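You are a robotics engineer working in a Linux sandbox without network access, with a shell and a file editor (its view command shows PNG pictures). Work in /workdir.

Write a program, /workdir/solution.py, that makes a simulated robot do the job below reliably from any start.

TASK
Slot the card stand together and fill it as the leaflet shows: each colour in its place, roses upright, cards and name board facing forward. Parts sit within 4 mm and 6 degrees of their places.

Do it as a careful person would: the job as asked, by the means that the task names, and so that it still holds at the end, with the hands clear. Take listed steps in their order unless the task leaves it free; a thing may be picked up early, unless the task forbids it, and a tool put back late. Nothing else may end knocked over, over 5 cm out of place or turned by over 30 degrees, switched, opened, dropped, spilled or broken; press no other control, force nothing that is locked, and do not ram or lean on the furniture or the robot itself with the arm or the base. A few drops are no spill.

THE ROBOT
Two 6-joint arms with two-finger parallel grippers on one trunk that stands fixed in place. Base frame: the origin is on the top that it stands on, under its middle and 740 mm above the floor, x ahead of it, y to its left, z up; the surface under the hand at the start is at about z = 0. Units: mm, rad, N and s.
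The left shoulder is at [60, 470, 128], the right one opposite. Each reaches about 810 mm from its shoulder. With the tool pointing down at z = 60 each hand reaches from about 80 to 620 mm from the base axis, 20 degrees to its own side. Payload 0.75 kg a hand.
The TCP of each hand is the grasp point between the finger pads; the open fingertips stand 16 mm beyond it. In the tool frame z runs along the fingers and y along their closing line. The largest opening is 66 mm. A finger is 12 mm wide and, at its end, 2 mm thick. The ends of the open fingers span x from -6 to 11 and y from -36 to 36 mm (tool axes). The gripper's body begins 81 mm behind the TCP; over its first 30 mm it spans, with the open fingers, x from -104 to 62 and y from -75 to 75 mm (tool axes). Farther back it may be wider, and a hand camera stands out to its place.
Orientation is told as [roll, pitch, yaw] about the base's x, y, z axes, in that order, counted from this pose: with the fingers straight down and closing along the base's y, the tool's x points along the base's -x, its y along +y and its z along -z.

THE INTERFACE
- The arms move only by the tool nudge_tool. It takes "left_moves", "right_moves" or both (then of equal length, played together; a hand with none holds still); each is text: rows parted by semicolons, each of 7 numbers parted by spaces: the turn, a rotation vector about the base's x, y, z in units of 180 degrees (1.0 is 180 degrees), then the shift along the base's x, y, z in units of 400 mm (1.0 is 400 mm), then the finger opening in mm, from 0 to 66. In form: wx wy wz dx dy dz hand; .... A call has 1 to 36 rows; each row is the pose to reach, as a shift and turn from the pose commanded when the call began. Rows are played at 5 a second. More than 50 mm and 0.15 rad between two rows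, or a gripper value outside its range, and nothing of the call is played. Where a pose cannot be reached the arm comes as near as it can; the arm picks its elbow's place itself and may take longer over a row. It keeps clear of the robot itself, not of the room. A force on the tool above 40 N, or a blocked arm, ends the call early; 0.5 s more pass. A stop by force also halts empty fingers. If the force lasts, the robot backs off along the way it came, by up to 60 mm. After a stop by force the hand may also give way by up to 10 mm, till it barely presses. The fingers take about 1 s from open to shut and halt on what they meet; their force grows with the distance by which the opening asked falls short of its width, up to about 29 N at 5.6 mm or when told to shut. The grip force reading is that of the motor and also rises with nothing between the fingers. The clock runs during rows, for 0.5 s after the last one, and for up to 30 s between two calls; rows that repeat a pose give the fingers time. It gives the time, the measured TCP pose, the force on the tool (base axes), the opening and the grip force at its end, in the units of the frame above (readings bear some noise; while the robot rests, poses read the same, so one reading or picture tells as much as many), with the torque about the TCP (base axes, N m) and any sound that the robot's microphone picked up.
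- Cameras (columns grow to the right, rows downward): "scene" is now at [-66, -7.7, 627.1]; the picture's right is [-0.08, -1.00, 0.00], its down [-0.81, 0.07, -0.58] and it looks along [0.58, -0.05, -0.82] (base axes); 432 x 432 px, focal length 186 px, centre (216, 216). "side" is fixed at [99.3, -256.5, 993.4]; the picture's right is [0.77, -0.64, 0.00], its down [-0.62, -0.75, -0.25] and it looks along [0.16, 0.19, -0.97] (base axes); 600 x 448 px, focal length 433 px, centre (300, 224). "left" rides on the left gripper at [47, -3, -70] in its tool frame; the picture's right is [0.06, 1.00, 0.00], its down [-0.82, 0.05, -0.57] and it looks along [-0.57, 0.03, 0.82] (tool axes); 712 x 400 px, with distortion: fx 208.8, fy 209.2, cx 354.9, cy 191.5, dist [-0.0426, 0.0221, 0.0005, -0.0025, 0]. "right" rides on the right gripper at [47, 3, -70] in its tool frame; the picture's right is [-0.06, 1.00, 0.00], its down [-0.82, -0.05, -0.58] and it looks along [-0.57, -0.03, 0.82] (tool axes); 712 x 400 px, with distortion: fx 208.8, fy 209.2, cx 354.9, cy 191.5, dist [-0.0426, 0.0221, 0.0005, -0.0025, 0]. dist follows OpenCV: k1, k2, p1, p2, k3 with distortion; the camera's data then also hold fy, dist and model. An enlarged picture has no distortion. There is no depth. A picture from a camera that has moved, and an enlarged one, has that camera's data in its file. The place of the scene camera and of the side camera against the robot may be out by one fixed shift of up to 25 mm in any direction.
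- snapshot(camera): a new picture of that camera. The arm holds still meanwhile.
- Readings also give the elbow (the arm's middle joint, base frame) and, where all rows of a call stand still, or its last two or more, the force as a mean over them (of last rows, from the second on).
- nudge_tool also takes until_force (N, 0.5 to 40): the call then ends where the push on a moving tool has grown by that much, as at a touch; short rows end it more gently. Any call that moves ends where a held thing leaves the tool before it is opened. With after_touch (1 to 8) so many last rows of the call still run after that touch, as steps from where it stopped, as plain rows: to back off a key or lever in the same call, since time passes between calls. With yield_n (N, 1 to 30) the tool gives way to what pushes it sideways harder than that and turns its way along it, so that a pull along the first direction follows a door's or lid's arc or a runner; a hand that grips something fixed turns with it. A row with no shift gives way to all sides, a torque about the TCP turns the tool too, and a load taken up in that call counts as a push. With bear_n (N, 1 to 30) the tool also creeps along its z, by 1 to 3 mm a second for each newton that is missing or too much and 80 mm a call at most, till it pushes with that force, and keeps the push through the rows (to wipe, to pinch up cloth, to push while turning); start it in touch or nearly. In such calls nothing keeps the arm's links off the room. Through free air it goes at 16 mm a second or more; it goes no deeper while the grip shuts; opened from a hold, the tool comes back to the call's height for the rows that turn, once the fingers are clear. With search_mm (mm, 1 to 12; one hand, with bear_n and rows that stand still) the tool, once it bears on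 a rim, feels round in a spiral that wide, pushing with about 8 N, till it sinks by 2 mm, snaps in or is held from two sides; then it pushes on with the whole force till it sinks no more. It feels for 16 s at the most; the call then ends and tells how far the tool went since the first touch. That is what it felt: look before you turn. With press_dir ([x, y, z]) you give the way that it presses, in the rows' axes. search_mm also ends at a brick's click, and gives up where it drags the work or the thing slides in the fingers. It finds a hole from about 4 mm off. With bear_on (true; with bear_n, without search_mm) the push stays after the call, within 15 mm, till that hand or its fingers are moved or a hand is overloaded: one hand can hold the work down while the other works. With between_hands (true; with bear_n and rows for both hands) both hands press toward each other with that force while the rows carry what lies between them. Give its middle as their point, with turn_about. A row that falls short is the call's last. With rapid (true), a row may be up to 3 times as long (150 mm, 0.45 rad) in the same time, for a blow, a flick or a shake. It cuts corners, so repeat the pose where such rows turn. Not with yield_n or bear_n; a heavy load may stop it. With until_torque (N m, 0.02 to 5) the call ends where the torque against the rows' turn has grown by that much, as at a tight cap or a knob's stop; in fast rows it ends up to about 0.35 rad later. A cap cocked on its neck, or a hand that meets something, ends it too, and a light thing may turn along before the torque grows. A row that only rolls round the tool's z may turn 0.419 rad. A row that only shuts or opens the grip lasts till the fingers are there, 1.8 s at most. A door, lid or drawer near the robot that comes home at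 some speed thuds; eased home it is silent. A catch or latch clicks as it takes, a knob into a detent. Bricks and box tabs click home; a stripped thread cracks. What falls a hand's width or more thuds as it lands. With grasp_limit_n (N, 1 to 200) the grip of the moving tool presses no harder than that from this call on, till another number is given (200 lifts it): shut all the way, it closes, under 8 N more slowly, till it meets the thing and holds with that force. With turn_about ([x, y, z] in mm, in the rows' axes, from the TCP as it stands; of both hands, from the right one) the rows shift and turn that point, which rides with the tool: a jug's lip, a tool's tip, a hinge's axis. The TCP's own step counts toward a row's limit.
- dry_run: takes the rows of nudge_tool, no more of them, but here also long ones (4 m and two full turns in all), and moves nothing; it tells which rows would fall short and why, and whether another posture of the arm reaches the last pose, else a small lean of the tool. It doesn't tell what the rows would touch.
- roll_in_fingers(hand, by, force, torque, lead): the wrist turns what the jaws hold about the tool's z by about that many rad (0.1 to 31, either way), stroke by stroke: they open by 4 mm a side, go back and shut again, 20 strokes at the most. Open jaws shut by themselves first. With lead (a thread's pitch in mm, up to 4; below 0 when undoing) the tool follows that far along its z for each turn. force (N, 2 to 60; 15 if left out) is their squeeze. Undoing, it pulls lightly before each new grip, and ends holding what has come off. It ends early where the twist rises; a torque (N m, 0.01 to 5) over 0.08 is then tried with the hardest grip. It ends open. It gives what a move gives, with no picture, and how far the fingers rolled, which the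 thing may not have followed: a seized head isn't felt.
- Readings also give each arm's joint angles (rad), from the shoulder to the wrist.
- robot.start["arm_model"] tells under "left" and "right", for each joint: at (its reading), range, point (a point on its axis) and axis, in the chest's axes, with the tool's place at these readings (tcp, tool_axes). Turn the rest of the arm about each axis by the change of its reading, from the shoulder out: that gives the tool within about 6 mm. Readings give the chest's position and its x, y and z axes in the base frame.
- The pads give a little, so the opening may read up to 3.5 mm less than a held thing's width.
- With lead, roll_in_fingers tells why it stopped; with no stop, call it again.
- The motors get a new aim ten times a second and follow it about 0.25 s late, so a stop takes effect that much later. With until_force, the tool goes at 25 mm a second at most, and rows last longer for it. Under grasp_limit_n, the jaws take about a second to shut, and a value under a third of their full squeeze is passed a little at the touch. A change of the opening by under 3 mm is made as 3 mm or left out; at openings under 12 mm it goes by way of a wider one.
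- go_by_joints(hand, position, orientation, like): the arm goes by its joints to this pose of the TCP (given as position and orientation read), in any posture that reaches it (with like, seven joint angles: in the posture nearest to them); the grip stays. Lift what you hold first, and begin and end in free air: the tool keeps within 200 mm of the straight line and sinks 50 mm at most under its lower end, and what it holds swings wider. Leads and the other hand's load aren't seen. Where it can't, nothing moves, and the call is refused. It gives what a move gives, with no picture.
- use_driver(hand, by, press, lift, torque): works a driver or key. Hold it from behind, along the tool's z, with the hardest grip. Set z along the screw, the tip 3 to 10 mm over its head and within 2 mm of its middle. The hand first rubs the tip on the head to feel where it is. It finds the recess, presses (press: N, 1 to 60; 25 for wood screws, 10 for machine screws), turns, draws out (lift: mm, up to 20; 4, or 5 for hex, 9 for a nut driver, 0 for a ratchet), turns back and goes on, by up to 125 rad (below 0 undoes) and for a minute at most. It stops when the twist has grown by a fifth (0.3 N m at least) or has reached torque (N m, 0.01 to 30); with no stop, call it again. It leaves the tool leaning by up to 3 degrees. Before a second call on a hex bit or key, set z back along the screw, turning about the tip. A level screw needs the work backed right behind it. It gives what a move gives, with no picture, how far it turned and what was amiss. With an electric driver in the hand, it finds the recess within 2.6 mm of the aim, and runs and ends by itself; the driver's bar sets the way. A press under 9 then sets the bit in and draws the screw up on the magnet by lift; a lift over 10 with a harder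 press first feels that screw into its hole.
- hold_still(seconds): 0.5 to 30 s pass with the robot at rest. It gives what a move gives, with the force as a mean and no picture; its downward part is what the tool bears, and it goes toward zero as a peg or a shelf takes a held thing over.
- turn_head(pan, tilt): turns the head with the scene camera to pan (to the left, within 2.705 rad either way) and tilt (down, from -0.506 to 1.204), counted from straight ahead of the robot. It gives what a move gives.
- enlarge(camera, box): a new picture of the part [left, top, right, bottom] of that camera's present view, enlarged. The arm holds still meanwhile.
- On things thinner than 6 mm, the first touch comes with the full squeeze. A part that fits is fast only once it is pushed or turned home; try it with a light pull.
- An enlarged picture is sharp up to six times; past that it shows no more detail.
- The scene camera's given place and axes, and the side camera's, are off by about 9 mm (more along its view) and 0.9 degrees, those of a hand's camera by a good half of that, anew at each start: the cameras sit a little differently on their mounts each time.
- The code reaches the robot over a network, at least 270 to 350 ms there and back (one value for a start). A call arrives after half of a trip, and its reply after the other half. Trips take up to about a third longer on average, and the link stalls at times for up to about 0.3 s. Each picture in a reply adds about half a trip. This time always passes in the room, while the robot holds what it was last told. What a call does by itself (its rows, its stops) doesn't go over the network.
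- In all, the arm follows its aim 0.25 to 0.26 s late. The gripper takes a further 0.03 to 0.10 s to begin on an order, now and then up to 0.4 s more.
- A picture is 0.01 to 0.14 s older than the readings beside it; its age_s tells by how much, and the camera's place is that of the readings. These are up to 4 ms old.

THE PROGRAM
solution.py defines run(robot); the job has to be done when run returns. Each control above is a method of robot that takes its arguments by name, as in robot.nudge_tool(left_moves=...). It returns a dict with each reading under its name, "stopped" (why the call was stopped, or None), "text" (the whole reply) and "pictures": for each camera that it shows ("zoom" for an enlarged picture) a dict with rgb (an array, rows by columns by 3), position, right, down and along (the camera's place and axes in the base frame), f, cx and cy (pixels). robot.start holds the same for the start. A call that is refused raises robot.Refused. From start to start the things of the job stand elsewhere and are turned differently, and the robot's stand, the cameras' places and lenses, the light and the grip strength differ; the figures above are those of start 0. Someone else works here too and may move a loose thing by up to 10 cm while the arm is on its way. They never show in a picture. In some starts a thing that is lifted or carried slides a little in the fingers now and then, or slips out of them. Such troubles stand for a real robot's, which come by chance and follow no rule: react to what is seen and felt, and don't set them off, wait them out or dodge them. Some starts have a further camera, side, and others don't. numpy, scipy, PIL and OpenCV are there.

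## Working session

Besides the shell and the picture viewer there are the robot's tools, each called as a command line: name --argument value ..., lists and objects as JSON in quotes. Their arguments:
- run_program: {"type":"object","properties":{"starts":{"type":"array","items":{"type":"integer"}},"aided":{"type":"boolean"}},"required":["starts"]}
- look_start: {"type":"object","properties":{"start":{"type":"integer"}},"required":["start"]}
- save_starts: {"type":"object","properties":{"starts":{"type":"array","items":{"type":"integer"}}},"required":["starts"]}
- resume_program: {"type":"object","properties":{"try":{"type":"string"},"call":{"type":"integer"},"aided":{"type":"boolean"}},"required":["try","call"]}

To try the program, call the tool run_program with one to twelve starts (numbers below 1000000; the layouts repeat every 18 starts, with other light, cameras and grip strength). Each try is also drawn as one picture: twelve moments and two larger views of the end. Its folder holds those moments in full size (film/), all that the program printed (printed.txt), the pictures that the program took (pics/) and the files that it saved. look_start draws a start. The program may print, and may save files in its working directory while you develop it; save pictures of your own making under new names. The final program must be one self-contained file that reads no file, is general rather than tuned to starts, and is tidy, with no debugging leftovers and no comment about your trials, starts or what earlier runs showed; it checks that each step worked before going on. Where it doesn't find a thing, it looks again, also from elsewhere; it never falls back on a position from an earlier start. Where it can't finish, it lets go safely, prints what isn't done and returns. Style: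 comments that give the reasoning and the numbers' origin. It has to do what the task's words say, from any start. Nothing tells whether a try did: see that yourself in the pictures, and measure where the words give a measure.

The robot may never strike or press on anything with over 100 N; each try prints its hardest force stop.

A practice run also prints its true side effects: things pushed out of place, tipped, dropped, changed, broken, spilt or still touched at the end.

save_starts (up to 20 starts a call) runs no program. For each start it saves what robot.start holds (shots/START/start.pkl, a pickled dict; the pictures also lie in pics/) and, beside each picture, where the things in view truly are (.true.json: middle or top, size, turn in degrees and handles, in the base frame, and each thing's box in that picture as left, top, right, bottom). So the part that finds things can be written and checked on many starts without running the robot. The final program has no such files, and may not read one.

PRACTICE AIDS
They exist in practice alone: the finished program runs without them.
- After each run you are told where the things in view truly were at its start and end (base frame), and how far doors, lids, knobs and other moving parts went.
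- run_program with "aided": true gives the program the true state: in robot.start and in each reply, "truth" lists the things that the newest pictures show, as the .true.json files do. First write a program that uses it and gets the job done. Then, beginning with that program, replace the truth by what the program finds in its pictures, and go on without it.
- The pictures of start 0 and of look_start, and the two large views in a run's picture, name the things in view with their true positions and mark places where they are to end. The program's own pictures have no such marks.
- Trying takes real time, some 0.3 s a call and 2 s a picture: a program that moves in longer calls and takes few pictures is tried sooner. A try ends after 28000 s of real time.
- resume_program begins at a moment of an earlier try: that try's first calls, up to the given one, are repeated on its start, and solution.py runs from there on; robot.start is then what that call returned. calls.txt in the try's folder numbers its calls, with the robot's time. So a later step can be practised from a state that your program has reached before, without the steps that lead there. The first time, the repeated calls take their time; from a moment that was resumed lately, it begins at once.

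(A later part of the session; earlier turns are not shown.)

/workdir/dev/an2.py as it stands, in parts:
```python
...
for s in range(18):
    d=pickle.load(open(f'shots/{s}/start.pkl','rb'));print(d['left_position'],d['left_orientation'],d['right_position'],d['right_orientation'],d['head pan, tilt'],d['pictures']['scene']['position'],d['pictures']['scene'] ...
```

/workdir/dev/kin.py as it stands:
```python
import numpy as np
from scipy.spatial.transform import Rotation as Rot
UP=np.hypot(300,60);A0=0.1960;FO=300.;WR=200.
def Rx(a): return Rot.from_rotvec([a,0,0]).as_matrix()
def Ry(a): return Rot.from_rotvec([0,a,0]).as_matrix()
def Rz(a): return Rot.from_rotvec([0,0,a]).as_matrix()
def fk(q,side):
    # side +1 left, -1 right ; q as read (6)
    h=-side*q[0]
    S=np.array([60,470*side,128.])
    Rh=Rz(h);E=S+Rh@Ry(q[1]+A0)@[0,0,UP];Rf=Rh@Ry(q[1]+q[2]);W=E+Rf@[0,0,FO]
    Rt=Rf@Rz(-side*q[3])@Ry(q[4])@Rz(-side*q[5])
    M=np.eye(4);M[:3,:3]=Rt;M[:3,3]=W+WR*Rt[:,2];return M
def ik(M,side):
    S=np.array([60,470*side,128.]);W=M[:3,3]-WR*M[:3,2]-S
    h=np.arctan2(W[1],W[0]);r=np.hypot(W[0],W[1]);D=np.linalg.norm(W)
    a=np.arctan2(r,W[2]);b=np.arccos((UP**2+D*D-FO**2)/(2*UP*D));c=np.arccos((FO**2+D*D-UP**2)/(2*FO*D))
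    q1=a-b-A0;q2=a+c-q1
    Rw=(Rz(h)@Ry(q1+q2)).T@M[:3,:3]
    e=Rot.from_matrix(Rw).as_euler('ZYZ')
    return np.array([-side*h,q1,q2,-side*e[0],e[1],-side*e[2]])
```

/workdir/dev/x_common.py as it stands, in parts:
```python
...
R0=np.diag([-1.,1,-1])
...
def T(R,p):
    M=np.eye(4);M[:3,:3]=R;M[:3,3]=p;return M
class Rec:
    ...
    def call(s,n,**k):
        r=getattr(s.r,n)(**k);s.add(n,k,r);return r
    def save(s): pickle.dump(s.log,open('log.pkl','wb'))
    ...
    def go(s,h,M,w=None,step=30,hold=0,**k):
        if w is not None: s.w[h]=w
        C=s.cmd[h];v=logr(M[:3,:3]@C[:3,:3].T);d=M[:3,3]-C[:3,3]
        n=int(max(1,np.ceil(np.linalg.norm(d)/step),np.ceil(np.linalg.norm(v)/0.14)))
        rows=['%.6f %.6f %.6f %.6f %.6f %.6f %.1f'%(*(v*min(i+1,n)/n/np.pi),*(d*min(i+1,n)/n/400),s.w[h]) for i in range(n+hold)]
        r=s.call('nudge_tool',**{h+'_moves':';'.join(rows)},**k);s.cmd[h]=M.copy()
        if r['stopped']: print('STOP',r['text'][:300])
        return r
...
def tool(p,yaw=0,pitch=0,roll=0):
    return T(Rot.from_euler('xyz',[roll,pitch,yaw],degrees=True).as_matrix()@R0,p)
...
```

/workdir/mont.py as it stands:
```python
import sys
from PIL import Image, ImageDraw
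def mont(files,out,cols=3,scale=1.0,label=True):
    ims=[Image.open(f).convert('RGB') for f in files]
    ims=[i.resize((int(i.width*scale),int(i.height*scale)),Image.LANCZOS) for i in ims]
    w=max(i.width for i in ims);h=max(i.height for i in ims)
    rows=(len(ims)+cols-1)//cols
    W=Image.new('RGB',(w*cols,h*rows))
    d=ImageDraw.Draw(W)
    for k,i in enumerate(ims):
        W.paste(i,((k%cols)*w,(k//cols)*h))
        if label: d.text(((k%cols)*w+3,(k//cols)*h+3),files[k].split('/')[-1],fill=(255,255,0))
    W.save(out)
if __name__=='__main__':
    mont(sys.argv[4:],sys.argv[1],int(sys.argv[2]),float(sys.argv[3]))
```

run_program --starts '[0,1,2]'

```text
start 0: the program ran to its end; ended at 104 s after 81 calls; force stops 0; side effects: none; picture: runs/005_start0/film.png
truly, at the start (base frame, mm): card stand base middle [277.0, -34.0, 10.0], turned -33.0 degrees; stepped side panel middle [539.0, 177.0, 64.0], turned 160.0 degrees; stepped side panel middle [580.0, 161.0, 64.0], turned 160.0 degrees; card ledge middle [160.0, -278.0, 15.0], turned -145.0 degrees; card ledge middle [299.0, -355.0, 15.0], turned -81.0 degrees; card ledge middle [376.0, -329.0, 15.0], turned -97.0 degrees; name board middle [440.0, -278.0, 21.0], turned -89.0 degrees; back rail middle [482.0, -278.0, 25.0], turned -89.0 degrees; greeting card middle [294.0, 184.0, 50.0], turned -93.0 degrees; greeting card middle [359.0, 289.0, 50.0], turned -93.0 degrees; greeting card middle [229.0, 187.0, 50.0], turned -93.0 degrees; greeting card middle [349.0, 181.0, 50.0], turned -93.0 degrees; greeting card middle [234.0, 295.0, 50.0], turned -93.0 degrees; greeting card middle [299.0, 292.0, 50.0], turned -93.0 degrees; wide slotted block middle [294.0, 238.0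, 10.0], turned -93.0 degrees; short slotted block middle [559.0, 169.0, 8.0], turned -110.0 degrees
truly, at the end (base frame, mm): card stand base middle [277.0, -34.0, 10.0], turned -33.0 degrees; stepped side panel middle [539.0, 177.0, 64.0], turned 160.0 degrees; stepped side panel middle [580.0, 161.0, 64.0], turned 160.0 degrees; card ledge middle [160.0, -278.0, 15.0], turned -145.0 degrees; card ledge middle [299.0, -355.0, 15.0], turned -81.0 degrees; card ledge middle [376.0, -329.0, 15.0], turned -97.0 degrees; name board middle [440.0, -278.0, 21.0], turned -89.0 degrees; back rail middle [482.0, -278.0, 25.0], turned -89.0 degrees; greeting card middle [294.0, 184.0, 50.0], turned -93.0 degrees; greeting card middle [359.0, 289.0, 50.0], turned -93.0 degrees; greeting card middle [229.0, 187.0, 50.0], turned -93.0 degrees; greeting card middle [349.0, 181.0, 50.0], turned -93.0 degrees; greeting card middle [234.0, 295.0, 50.0], turned -93.0 degrees; greeting card middle [299.0, 292.0, 50.0], turned -93.0 degrees; low slotted block middle [461.0, -278.0, 7.0], turned -89.0 degrees; long locking wedge middle [294.0, 485.0, 11.0], turned -90.0 degrees
t 1798362103.6548226 1798362179.1866963

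start 1: the program ran to its end; ended at 107 s after 81 calls; force stops 0; side effects: none; picture: runs/005_start1/film.png
truly, at the start (base frame, mm): card stand base middle [369.0, -80.0, 10.0], turned -178.0 degrees; stepped side panel middle [508.0, 138.0, 64.0], turned -157.0 degrees; stepped side panel middle [548.0, 155.0, 64.0], turned -157.0 degrees; card ledge middle [198.0, -284.0, 15.0], turned -86.0 degrees; card ledge middle [291.0, -292.0, 15.0], turned -93.0 degrees; card ledge middle [359.0, -298.0, 15.0], turned -100.0 degrees; name board middle [425.0, -325.0, 21.0], turned -89.0 degrees; back rail middle [467.0, -324.0, 25.0], turned -89.0 degrees; greeting card middle [296.0, 128.0, 50.0], turned -81.0 degrees; greeting card middle [339.0, 244.0, 50.0], turned -81.0 degrees; greeting card middle [232.0, 119.0, 50.0], turned -81.0 degrees; greeting card middle [351.0, 137.0, 50.0], turned -81.0 degrees; greeting card middle [216.0, 225.0, 50.0], turned -81.0 degrees; greeting card middle [280.0, 235.0, 50.0], turned -81.0 degrees; wide slotted block middle [286.0, 181.0, 10.0], turned -81.0 degrees; short slotted block middle [528.0, 147.0, 8.0], turned -67.0 degrees
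truly, at the end (base frame, mm): card stand base middle [369.0, -80.0, 10.0], turned -178.0 degrees; stepped side panel middle [508.0, 138.0, 64.0], turned -157.0 degrees; stepped side panel middle [548.0, 155.0, 64.0], turned -157.0 degrees; card ledge middle [198.0, -284.0, 15.0], turned -86.0 degrees; card ledge middle [291.0, -292.0, 15.0], turned -93.0 degrees; card ledge middle [359.0, -298.0, 15.0], turned -100.0 degrees; name board middle [425.0, -325.0, 21.0], turned -89.0 degrees; back rail middle [467.0, -324.0, 25.0], turned -89.0 degrees; greeting card middle [296.0, 128.0, 50.0], turned -81.0 degrees; greeting card middle [339.0, 244.0, 50.0], turned -81.0 degrees; greeting card middle [232.0, 119.0, 50.0], turned -81.0 degrees; greeting card middle [351.0, 137.0, 50.0], turned -81.0 degrees; greeting card middle [216.0, 225.0, 50.0], turned -81.0 degrees; greeting card middle [280.0, 235.0, 50.0], turned -81.0 degrees; low slotted block middle [446.0, -324.0, 7.0], turned -89.0 degrees; long locking wedge middle [294.0, 435.0, 11.0], turned -90.0 degrees
t 1798362103.7057574 1798362181.820482

start 2: the program ran to its end; ended at 111 s after 81 calls; force stops 0; side effects: none; picture: runs/005_start2/film.png
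truly, at the start (base frame, mm): card stand base middle [284.0, -82.0, 10.0], turned 7.0 degrees; stepped side panel middle [351.0, 136.0, 64.0], turned 179.0 degrees; stepped side panel middle [395.0, 135.0, 64.0], turned 179.0 degrees; card ledge middle [443.0, -75.0, 15.0], turned -95.0 degrees; card ledge middle [290.0, -314.0, 15.0], turned 110.0 degrees; card ledge middle [24.0, -200.0, 15.0], turned -33.0 degrees; name board middle [392.0, -366.0, 21.0], turned -73.0 degrees; back rail middle [432.0, -354.0, 25.0], turned -73.0 degrees; greeting card middle [231.0, 141.0, 50.0], turned -84.0 degrees; greeting card middle [280.0, 255.0, 50.0], turned -84.0 degrees; greeting card middle [167.0, 135.0, 50.0], turned -84.0 degrees; greeting card middle [286.0, 147.0, 50.0], turned -84.0 degrees; greeting card middle [156.0, 242.0, 50.0], turned -84.0 degrees; greeting card middle [221.0, 249.0, 50.0], turned -84.0 degrees; short slotted block middle [373.0, 136.0, 8.0], turned -91.0 degrees; wide slotted block middle [223.0, 195.0, 10.0], turned -84.0 degrees
truly, at the end (base frame, mm): card stand base middle [284.0, -82.0, 10.0], turned 7.0 degrees; stepped side panel middle [351.0, 136.0, 64.0], turned 179.0 degrees; stepped side panel middle [395.0, 135.0, 64.0], turned 179.0 degrees; card ledge middle [443.0, -75.0, 15.0], turned -95.0 degrees; card ledge middle [290.0, -314.0, 15.0], turned 110.0 degrees; card ledge middle [24.0, -200.0, 15.0], turned -33.0 degrees; name board middle [392.0, -366.0, 21.0], turned -73.0 degrees; back rail middle [432.0, -354.0, 25.0], turned -73.0 degrees; greeting card middle [231.0, 141.0, 50.0], turned -84.0 degrees; greeting card middle [280.0, 255.0, 50.0], turned -84.0 degrees; greeting card middle [167.0, 135.0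, 50.0], turned -84.0 degrees; greeting card middle [286.0, 147.0, 50.0], turned -84.0 degrees; greeting card middle [156.0, 242.0, 50.0], turned -84.0 degrees; greeting card middle [221.0, 249.0, 50.0], turned -84.0 degrees; low slotted block middle [412.0, -360.0, 7.0], turned -73.0 degrees; card stand leaflet middle [593.0, -181.0, 133.0], turned -90.0 degrees
t 1798362103.6779835 1798362180.9759378
```

```bash
cd /workdir; cat > dev/an3.py <<'EOF'
import sys,pickle,numpy as np,glob
import PIL.Image,PIL.ImageDraw
W=PIL.Image.new('RGB',(1800,800),'white');D=PIL.ImageDraw.Draw(W)
for run,col in zip(sys.argv[1:],['red','blue','green']):
    o=pickle.load(open(run+'/out.pkl','rb'));n=len(o)//2
    for p in range(2):
        c=np.array([x[0] for x in o[p*n:(p+1)*n]]);m=np.array([x[1] for x in o[p*n:(p+1)*n]])
        for j in range(6):
            ox,oy=j*300+150,p*400+200;s=5 if j<3 else 2.5
            D.line([ox-140,oy,ox+140,oy],fill='gray');D.line([ox,oy-190,ox,oy+190],fill='gray')
            for t in range(-30,31,10): D.line([ox-140,oy+t*5,ox+140,oy+t*5],fill=(230,230,230));D.text((ox+2,oy+t*5),'%d'%(-t*5/s),fill='black')
            pts=[(ox+(a-c[0,j])*1000*s,oy-(a-b)*1000*s) for a,b in zip(c[:,j],m[:,j])]
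            D.line(pts,fill=col)
            for x,y in pts: D.ellipse([x-2,y-2,x+2,y+2],fill=col)
W.save('pics/a.png')
EOF
python3 dev/an3.py $(ls -d runs/* | tail -3)
```

```text
(no output)
```

View /workdir/pics/a.png

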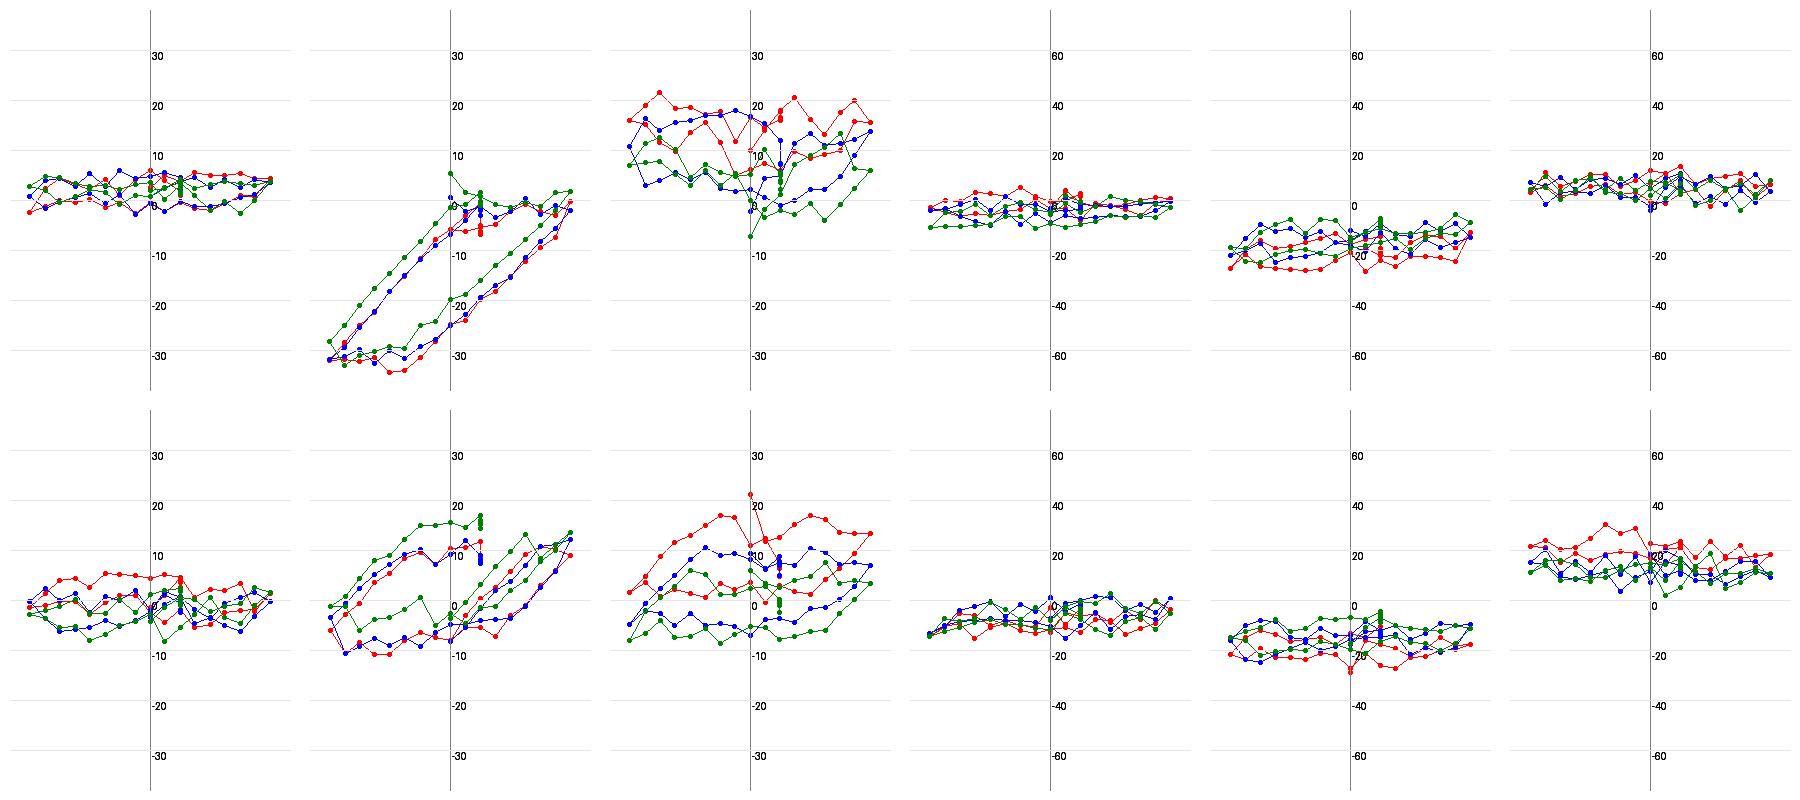

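```bash
cd /workdir && python3 - <<'EOF'
import pickle,numpy as np
np.set_printoptions(suppress=True,linewidth=200,precision=1)
o=pickle.load(open('runs/005_start0/out.pkl','rb'))
L=pickle.load(open('runs/005_start0/log.pkl','rb')) if 0 else None
c0=o[0][0]
for c,m,q,f in o[:39]: print(((c-c0)*1000)[[0,3]],((m-c0)*1000),((q-c0)*1000).round(),f)
o=pickle.load(open('runs/005_start1/out.pkl','rb'))
for c,m,q,f in o[34:39]+o[-5:]: print(((m-c)*1000),f)
EOF
```

```text
[0. 0.] [-2.6  5.9 -9.9  3.4 20.8 -6.4] [ -2.   7. -10.   2.  20.  -6.] [-2.8, -7.4, -2.2]
[3. 6.] [ -1.8   9.3 -10.9   2.   25.5  -4.7] [ -1.  11. -12.   2.  27.  -4.] [-2.2, -5.4, -1.8]
[ 6. 12.] [  2.3  11.5 -11.8  13.   34.3  -1.5] [  3.  12. -12.  14.  34.  -1.] [-2.1, -4.4, -0.8]
[ 9. 18.] [  3.5  13.9 -11.6  20.4  40.9  11.8] [  3.  14. -12.  21.  41.  11.] [-1.3, -1.2, 0.8]
[12. 24.] [ 7.1 14.4 -4.  26.5 41.2 15.4] [ 8. 16. -5. 26. 41. 15.] [-0.5, -1.5, 1.0]
[15. 30.] [10.1 16.   1.9 31.9 44.  20.5] [10. 18.  0. 31. 45. 20.] [-1.6, -2.0, 0.9]
[18. 36.] [12.8 20.4  0.4 36.3 50.5 25.4] [13. 21.  0. 37. 50. 24.] [0.7, 0.2, 1.1]
[21. 42.] [16.7 24.1  1.1 41.  61.4 36.7] [17. 25.  2. 40. 60. 36.] [1.1, 1.5, 1.9]
[24. 48.] [19.7 24.3  8.4 47.5 61.  41.9] [20. 26.  7. 47. 62. 41.] [0.2, 0.3, 2.1]
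[21. 42.] [20.3 28.5  5.3 43.2 66.5 41.5] [20. 28.  7. 44. 64. 41.] [-1.9, -3.5, -1.3]
[18. 36.] [17.1 27.6  8.  42.2 59.1 28. ] [17. 28.  7. 44. 59. 27.] [-1.2, -1.7, -1.6]
[15. 30.] [15.7 27.2  5.8 34.  52.6 26.3] [15. 28.  5. 35. 52. 27.] [0.0, 0.3, 0.1]
[12. 24.] [14.2 27.3  3.7 26.  46.5 26.5] [13. 28.  4. 26. 47. 25.] [-2.2, -3.7, -1.7]
[ 9. 18.] [10.8 27.3 -0.6 19.4 44.7 14. ] [12. 28. -2. 21. 45. 13.] [-0.7, -1.9, -0.8]
[ 6. 12.] [ 6.5 25.9  0.2 20.2 36.2  9.6] [ 6. 28. -2. 19. 38. 10.] [-0.3, -0.2, -0.5]
[3. 6.] [ 5.3 27.1 -4.4  9.5 34.6  7.4] [ 6. 28. -3.  9. 33.  6.] [0.5, -0.5, -3.0]
[0. 0.] [ 0.5 24.9 -6.1  3.6 21.   0.6] [ 1. 28. -9.  3. 22. -1.] [1.2, 0.8, -0.3]
[-3. -6.] [-0.2 25.3 -7.8 -6.2 18.1 -9. ] [ -1.  26. -10.  -5.  20. -11.] [0.3, 1.1, -2.7]
[ -6. -12.] [ -5.5  25.6 -17.5  -8.3  15.6 -14.1] [ -4.  26. -17.  -9.  15. -15.] [1.0, 0.9, -3.2]
[ -9. -18.] [ -7.6  25.  -24.4 -13.3  10.3 -24.1] [ -8.  26. -24. -14.  10. -25.] [2.3, 3.5, -1.0]
[-12. -24.] [-12.1  22.6 -25.5 -18.    4.  -29.4] [-13.  23. -26. -17.   3. -30.] [0.6, 2.5, -1.3]
[-15. -30.] [-14.5  16.5 -24.6 -24.6  -2.5 -32.5] [-14.  18. -26. -24.  -2. -34.] [1.2, 2.8, -1.9]
[-18. -36.] [-17.9  14.2 -29.5 -29.3  -9.3 -37.5] [-18.  16. -31. -30.  -9. -37.] [-0.2, 1.0, -3.3]
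[-21. -42.] [-19.7  10.9 -36.1 -36.8 -20.4 -47.6] [-20.  11. -35. -37. -22. -48.] [4.4, 7.9, 1.3]
[-24. -48.] [-21.4   8.  -39.8 -44.9 -20.6 -50.9] [-20.   9. -40. -45. -22. -51.] [-0.1, 0.3, -1.8]
[-21. -42.] [-23.3   7.4 -39.9 -41.9 -22.2 -52.9] [-23.   9. -40. -42. -23. -51.] [1.6, 2.8, -0.8]
[-18. -36.] [-22.4   7.  -39.5 -35.4 -20.  -41.4] [-21.   7. -40. -37. -22. -43.] [3.4, 4.8, 1.1]
[-15. -30.] [-18.    7.5 -33.4 -32.9 -10.5 -37.5] [-18.   7. -31. -33. -13. -37.] [3.3, 7.1, 2.6]
[-12. -24.] [-14.2   6.4 -30.5 -26.6  -5.4 -34. ] [-14.   7. -31. -24.  -6. -34.] [0.9, 3.3, 1.9]
[ -9. -18.] [-13.    6.3 -26.1 -19.3  -1.1 -28.2] [-13.   7. -26. -19.  -2. -29.] [2.3, 4.1, 2.2]
[ -6. -12.] [ -7.    5.6 -23.7 -17.1   3.3 -17.3] [ -8.   7. -24. -16.   3. -18.] [1.6, 2.9, 1.2]
[-3. -6.] [ -7.    4.9 -14.8  -7.2   7.4 -13.7] [ -6.   7. -17.  -7.   8. -15.] [-0.1, 1.1, 0.7]
[0. 0.] [ -5.9   5.9 -16.6   0.5  17.7 -11.7] [ -6.   7. -17.   2.  17. -13.] [1.0, -1.0, 0.9]
[3. 6.] [ -0.9   6.1 -11.6   6.4  22.   -4.8] [ -1.   7. -12.   7.  22.  -6.] [0.4, -0.5, 0.2]
[ 6. 12.] [  4.4   6.7 -10.1   9.3  26.6   9.5] [  5.   9. -12.  10.  27.   8.] [-1.2, -0.9, 0.9]
[ 6. 12.] [  4.   11.  -10.4  10.2  31.6   9.1] [  5.  12. -12.  10.  33.   8.] [-1.6, -2.5, -0.3]
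[ 6. 12.] [  4.1  12.5 -11.7  10.3  33.4   7.3] [  5.  12. -12.  10.  33.   8.] [-0.5, -2.1, -0.9]
[ 6. 12.] [ 5.  12.2 -9.9 10.3 31.9  8.1] [  5.  14. -12.  10.  33.   8.] [-0.8, -0.7, 0.6]
[ 6. 12.] [  5.1  12.9 -10.   10.4  32.3   8.3] [  5.  14. -12.  10.  33.   8.] [-1.6, -2.3, 0.4]
[ -4.4   0.6 -11.9   3.9   8.  -10.4] [0.6, 0.7, 0.7]
[-2.   1.  -7.2  2.5  8.9 -8. ] [0.4, 1.2, 1.8]
[-1.9  2.1 -7.2  2.7  9.8 -7.9] [0.8, 0.8, 1.5]
[-1.8  2.  -5.2  2.8  9.  -7.8] [-0.1, -0.4, 1.1]
[-1.8  3.1 -5.6  3.  10.3 -7.7] [0.1, 1.1, -0.3]
[  0.7  -8.8  -8.7   1.4  12.1 -13.9] [0.0, 0.0, 1.2]
[  2.3  -8.   -7.7   1.7  13.4 -11.9] [0.0, 1.1, 0.5]
[  2.5  -7.3  -6.9   1.1  14.2 -10.7] [0.6, -0.7, 0.8]
[  2.1  -8.2  -5.    0.8  13.1 -10.4] [0.0, -0.6, -0.1]
[  1.1  -7.8  -5.    2.8  13.5 -12.1] [0.2, 0.3, 0.1]
```

```bash
cd /workdir && cat > dev/rect.py <<'EOF'
import numpy as np,cv2,json,sys
from scipy.optimize import least_squares
from scipy.spatial.transform import Rotation as Rot
P='runs/004_start0/pics/'
def load(n):
    return cv2.imread(P+n+'_zoom.png'),json.load(open(P+n+'_zoom.json'))
def pnp(n,X,uv,k):
    im,c=load(n);uv=np.array(uv,float)-[(k%2)*890,(k//2)*500];uv=np.array([712,400])-uv/1.25
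    K=np.array([[c['f'],0,c['cx']],[0,c['f'],c['cy']],[0,0,1]])
    ok,r,t=cv2.solvePnP(np.array(X,float),uv,K,None,flags=cv2.SOLVEPNP_SQPNP)
    r,t=cv2.solvePnPRefineLM(np.array(X,float),uv,K,None,r,t)
    print(n,np.abs(cv2.projectPoints(np.array(X,float),r,t,K,None)[0][:,0]-uv).max())
    return im,K,r,t
def rect(v,o,a,b,ra,rb,s=10):
    im,K,r,t=v
    A,B=np.meshgrid(np.arange(ra[0]*s,ra[1]*s)/s,np.arange(rb[1]*s,rb[0]*s,-1)/s)
    X=np.array(o)+A[...,None]*np.array(a)+B[...,None]*np.array(b)
    Y=X@cv2.Rodrigues(r)[0].T+t.ravel();u=(Y@K.T);u=(u[...,:2]/u[...,2:]-.5).astype('f4')
    O=cv2.remap(im,u[...,0],u[...,1],cv2.INTER_CUBIC);O=np.clip(O*1.4,0,255).astype('u1');G=O.copy()
    for x in range(int(np.ceil(ra[0]/10)*10),ra[1],10):
        cv2.line(G,(int((x-ra[0])*s),0),(int((x-ra[0])*s),9999),(0,0,255));cv2.putText(O,str(x),(int((x-ra[0])*s)+2,12),0,.45,(0,255,255))
    for y in range(int(np.ceil(rb[0]/10)*10),rb[1],10):
        cv2.line(G,(0,int((rb[1]-y)*s)),(9999,int((rb[1]-y)*s)),(0,0,255));cv2.putText(O,str(y),(2,int((rb[1]-y)*s)-2),0,.45,(0,255,255))
    return cv2.addWeighted(O,.7,G,.3,0)
if __name__=='__main__':
    v=pnp('016',[(-80,-36,11),(80,-36,11),(-80,-36,-5),(80,-36,-5),(70,-25,11),(70,-25,117),(-70,-25,11)],[(178,449),(635,398),(181,485),(635,447),(600,388),(601,112),(214,417)],0)
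    cv2.imwrite('pics/a.png',rect(v,(0,-25,0),(1,0,0),(0,0,1),(-75,75),(5,123)))
    v=pnp('042',[(-104,-13,30),(104,-13,30),(-104,-13,0),(104,-13,0),(-104,13,30),(104,13,30)],[(87,805),(797,701),(105,904),(798,789),(126,757),(748,668)],2)
    a=rect(v,(0,-13,0),(1,0,0),(0,0,1),(-108,108),(-4,34),8)
    v=pnp('046',[(-104,-13,30),(104,-13,0),(-104,-13,0),(-104,13,30),(104,13,30)],[(986,852),(1755,756),(1038,893),(1015,749),(1739,623)],3)
    b=rect(v,(0,0,30),(1,0,0),(0,1,0),(-108,108),(-16,16),8)
    v=pnp('056',[(-104,-3,32),(104,-3,32),(-104,-3,0),(104,-3,0),(-104,3,32),(-104,39,40),(-104,39,0),(104,39,0)],[(103,1299),(834,1168),(140,1376),(826,1247),(110,1281),(150,1173),(184,1261),(742,1158)],4)
    c=rect(v,(0,-3,0),(1,0,0),(0,0,1),(-108,108),(-4,35),8)
    d=rect(v,(0,39,0),(1,0,0),(0,0,1),(-108,108),(-4,44),8)
    cv2.imwrite('pics/b.png',np.vstack([a,b,c,d]))
EOF
python3 dev/rect.py
```

```text
016 5.2455536979851445
042 1.7678997502647462
046 0.8660005317956916
056 3.8743012040772555
```

View /workdir/pics/a.png

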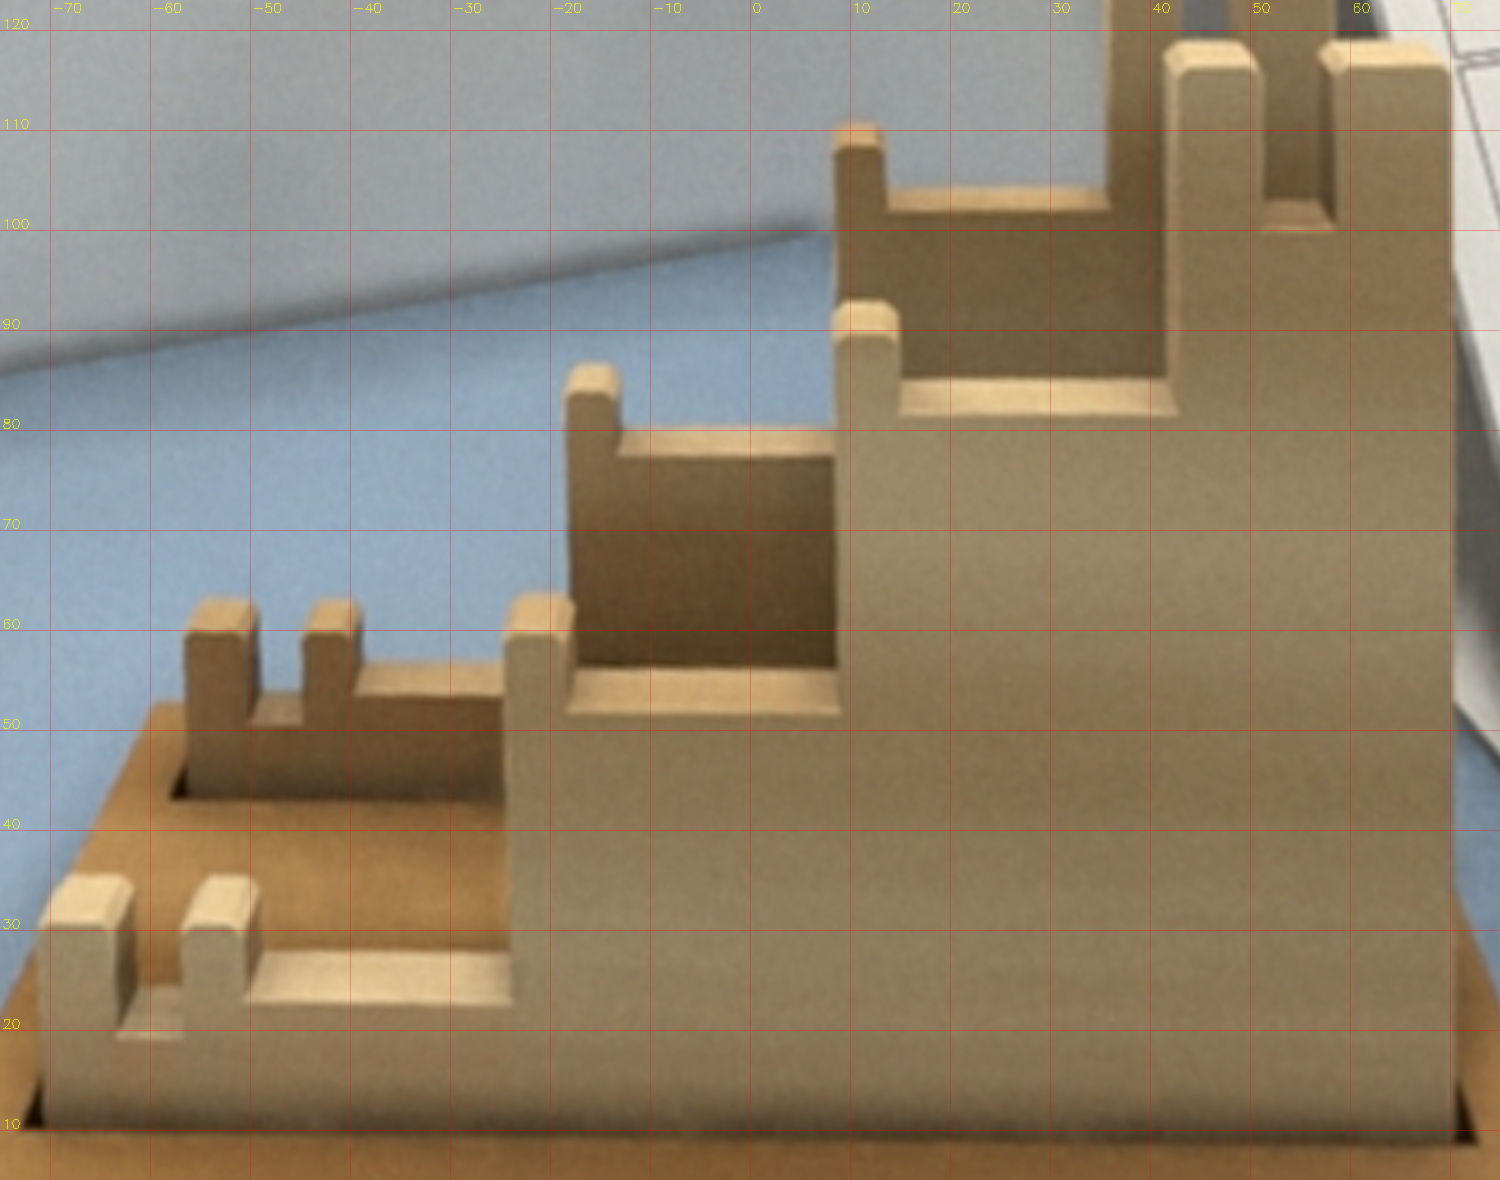

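View /workdir/pics/b.png

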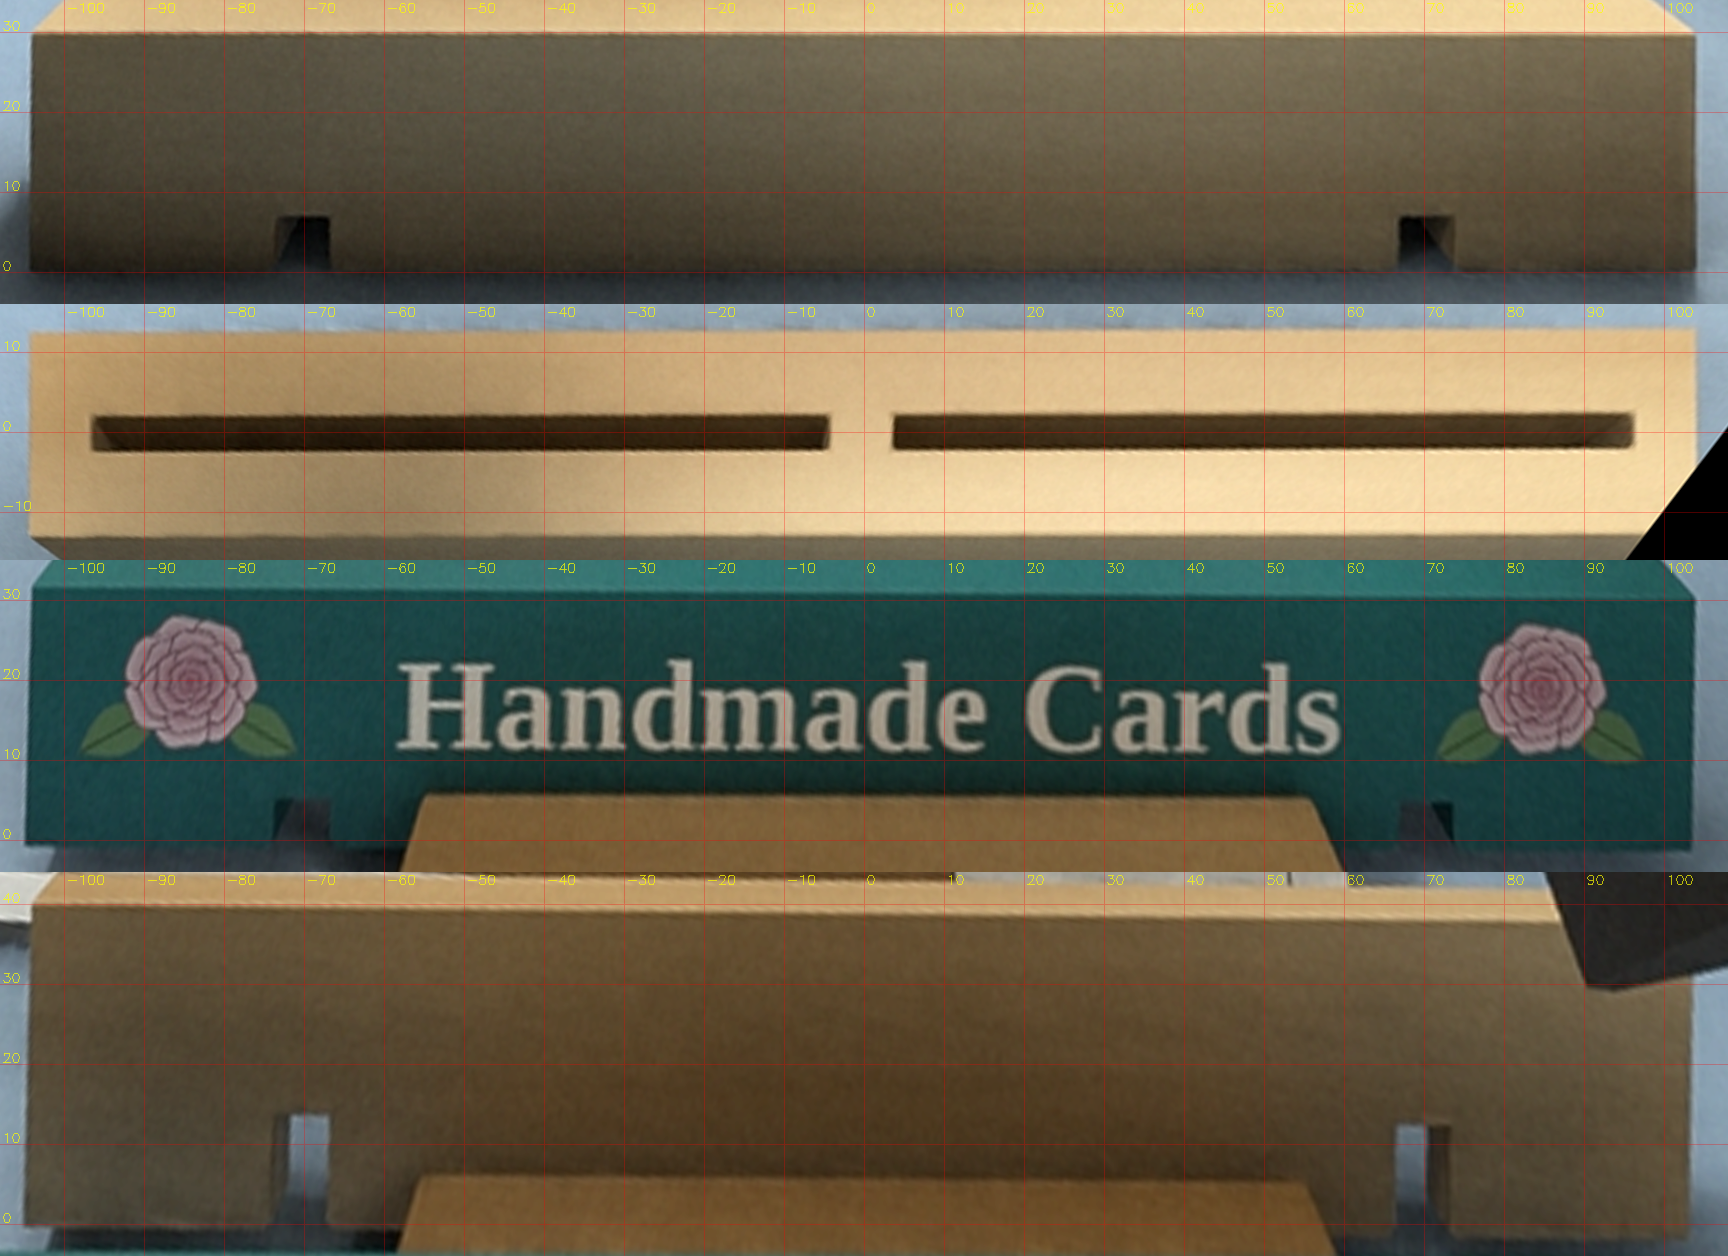

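```bash
cd /workdir && cat > dev/x3.py <<'EOF'
def run(robot):
    s=Rec(robot)
    for h in s.cmd: s.cmd[h][:3,:3]=R0
    s.go('left',tool([300,520,330]))
    sc=robot.start['pictures']['scene'];C=sc['position']
    p=np.array([250.,10,300]);v=(p-C)/np.linalg.norm(p-C);z=np.array([0,1.,0]);z=z-v*(z@v);z/=np.linalg.norm(z)
    def box(P,n):
        d=P-C;u=sc['cx']+sc['f']*d@sc['right']/(d@sc['along']);w=sc['cy']+sc['f']*d@sc['down']/(d@sc['along']);return [int(u-n),int(w-n),int(u+n),int(w+n)]
    s.go('right',tool([250,-100,300],90,-45))
    for x in (v,np.cross(v,z)):
        M=T(np.c_[x,np.cross(z,x),z],p);s.go('right',M,w=66,hold=4)
        s.call('enlarge',camera='scene',box=box(p-90*z,65))
        s.call('enlarge',camera='scene',box=box(p-35*z,36))
        if x is v:
            s.go('right',M,w=20,hold=6);s.call('enlarge',camera='scene',box=box(p-35*z,36))
            s.go('right',M,w=0,hold=6);s.call('enlarge',camera='scene',box=box(p-35*z,36))
    s.go('right',tool([250,-100,300],90,-45));M=tool([250,-330,300],90,-90);s.go('right',M)
    for w in (66,40,20,6):
        s.go('right',M,w=w,hold=5);s.call('enlarge',camera='right',box=[178,90,534,290]);print(s.last['right_width'])
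    s.call('snapshot',camera='right')
    s.go('left',tool([500,300,100]))
    for x in (600,610,615,620,625,630,640):
        r=s.call('dry_run',left_moves='0 0 0 %f 0 0 66'%((x-500)/400));print(x,np.linalg.norm([x-60,170,172]),r['text'][:230])
    s.save()
EOF
cat dev/x_common.py dev/kin.py dev/x3.py > solution.py
```

```text
(no output)
```

run_program --starts '[4]'

```text
start 4: the program ran to its end; ended at 45 s after 31 calls; force stops 0; side effects: none; picture: runs/006_start4/film.png
truly, at the start (base frame, mm): card stand base middle [255.0, 3.0, 10.0], turned 105.0 degrees; stepped side panel middle [465.0, 245.0, 64.0], turned 142.0 degrees; stepped side panel middle [499.0, 218.0, 64.0], turned 142.0 degrees; card ledge middle [106.0, -225.0, 15.0], turned 88.0 degrees; card ledge middle [269.0, -274.0, 15.0], turned -76.0 degrees; card ledge middle [365.0, -307.0, 15.0], turned -89.0 degrees; name board middle [419.0, -267.0, 21.0], turned -86.0 degrees; back rail middle [461.0, -265.0, 25.0], turned -86.0 degrees; greeting card middle [280.0, 237.0, 50.0], turned -104.0 degrees; greeting card middle [365.0, 327.0, 50.0], turned -104.0 degrees; greeting card middle [217.0, 253.0, 50.0], turned -104.0 degrees; greeting card middle [333.0, 223.0, 50.0], turned -104.0 degrees; greeting card middle [244.0, 358.0, 50.0], turned -104.0 degrees; greeting card middle [307.0, 342.0, 50.0], turned -104.0 degrees; wide slotted block middle [291.0, 290.0, 10.0], turned -104.0 degrees; low slotted block middle [440.0, -266.0, 7.0], turned -86.0 degrees
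truly, at the end (base frame, mm): card stand base middle [255.0, 3.0, 10.0], turned 105.0 degrees; stepped side panel middle [465.0, 245.0, 64.0], turned 142.0 degrees; stepped side panel middle [499.0, 218.0, 64.0], turned 142.0 degrees; card ledge middle [106.0, -225.0, 15.0], turned 88.0 degrees; card ledge middle [269.0, -274.0, 15.0], turned -76.0 degrees; card ledge middle [365.0, -307.0, 15.0], turned -89.0 degrees; name board middle [419.0, -267.0, 21.0], turned -86.0 degrees; back rail middle [461.0, -265.0, 25.0], turned -86.0 degrees; greeting card middle [280.0, 237.0, 50.0], turned -104.0 degrees; greeting card middle [365.0, 327.0, 50.0], turned -104.0 degrees; greeting card middle [217.0, 253.0, 50.0], turned -104.0 degrees; greeting card middle [333.0, 223.0, 50.0], turned -104.0 degrees; greeting card middle [244.0, 358.0, 50.0], turned -104.0 degrees; greeting card middle [307.0, 342.0, 50.0], turned -104.0 degrees; short slotted block middle [482.0, 231.0, 8.0], turned -128.0 degrees; wide slotted block middle [291.0, 290.0, 10.0], turned -104.0 degrees
65.5
39.5
19.5
5.2
600 591.6789670082924 every row is in reach
610 600.8194404311498 every row is in reach
615 605.3998678559486 every row is in reach
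620 609.9868851049176 left hand would fall short: row 1 (row 1: the arm is stretched; short by 5.0 mm and 0.0 rad; no clear posture reaches the last pose from here; it does with the tool turned by [0.0, -0.262, 0.0] rad about the base axes)
625 614.5803446255013 left hand would fall short: row 1 (row 1: the arm is stretched; short by 10.0 mm and 0.0 rad; no clear posture reaches the last pose from here; it does with the tool turned by [0.0, -0.524, 0.0] rad about the base axes)
630 619.1801030394953 left hand would fall short: row 1 (row 1: the arm is stretched; short by 15.0 mm and 0.0 rad; no clear posture reaches the last pose from here; it does with the tool turned by [0.0, -0.524, 0.0] rad about the base axes)
640 628.397963077539 left hand would fall short: row 1 (row 1: the arm is stretched; short by 25.0 mm and 0.0 rad; no clear posture reaches the last pose from here; it does with the tool turned by [0.0, -0.524, 0.0] rad about the base axes)
```

```bash
cd /workdir && D=$(ls -d runs/* | tail -1); cat > dev/an4.py <<'EOF'
import sys;sys.path.insert(0,'dev')
from x_common import *
L=pickle.load(open(sys.argv[1]+'/log.pkl','rb'))
out=[];k=0
for n,a,d,t in L:
    if 'right_position' in d: P=T(Rot.from_euler('xyz',d['right_orientation']).as_matrix()@R0,d['right_position'])
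    if n=='enlarge' and a['camera']=='scene':
        c=d['pictures']['zoom'];im=cv2.imdecode(c['rgb'],1)[...,::-1]
        big=k in(0,4);s=2 if big else 4.5;ra=(-280,40) if big else (-110,30);rb=(-130,130) if big else (-60,60)
        A,B=np.meshgrid(np.arange(ra[0]*s,ra[1]*s)/s,np.arange(rb[1]*s,rb[0]*s,-1)/s)
        X=P[:3,3]+A[...,None]*P[:3,2]+B[...,None]*P[:3,1 if k<4 else 0]-c['position']
        u=(c['cx']+c['f']*(X@c['right'])/(X@c['along'])-.5).astype('f4');v=(c['cy']+c['f']*(X@c['down'])/(X@c['along'])-.5).astype('f4')
        O=cv2.remap(np.ascontiguousarray(im),u,v,cv2.INTER_CUBIC);O=(255*(O/255.)**.6).astype('u1');G=O.copy();st=20 if big else 10
        for x in range(ra[0],ra[1],st): cv2.line(G,(int((x-ra[0])*s),0),(int((x-ra[0])*s),9999),(0,0,255));cv2.putText(O,str(x),(int((x-ra[0])*s)+2,12),0,.35,(0,255,255))
        for y in range(rb[0],rb[1],st): cv2.line(G,(0,int((rb[1]-y)*s)),(9999,int((rb[1]-y)*s)),(0,0,255));cv2.putText(O,str(y),(2,int((rb[1]-y)*s)-2),0,.35,(0,255,255))
        O=cv2.addWeighted(O,.7,G,.3,0);F=np.zeros((540,640,3),'u1');F[:O.shape[0],:O.shape[1]]=O;out.append(F);k+=1
cv2.imwrite('pics/a.png',np.vstack([np.hstack(out[:3]),np.hstack(out[3:])]))
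EOF
python3 dev/an4.py $D; python3 mont.py pics/b.png 2 1 $(ls $D/pics/*_zoom.png | tail -4)
```

```text
(no output)
```

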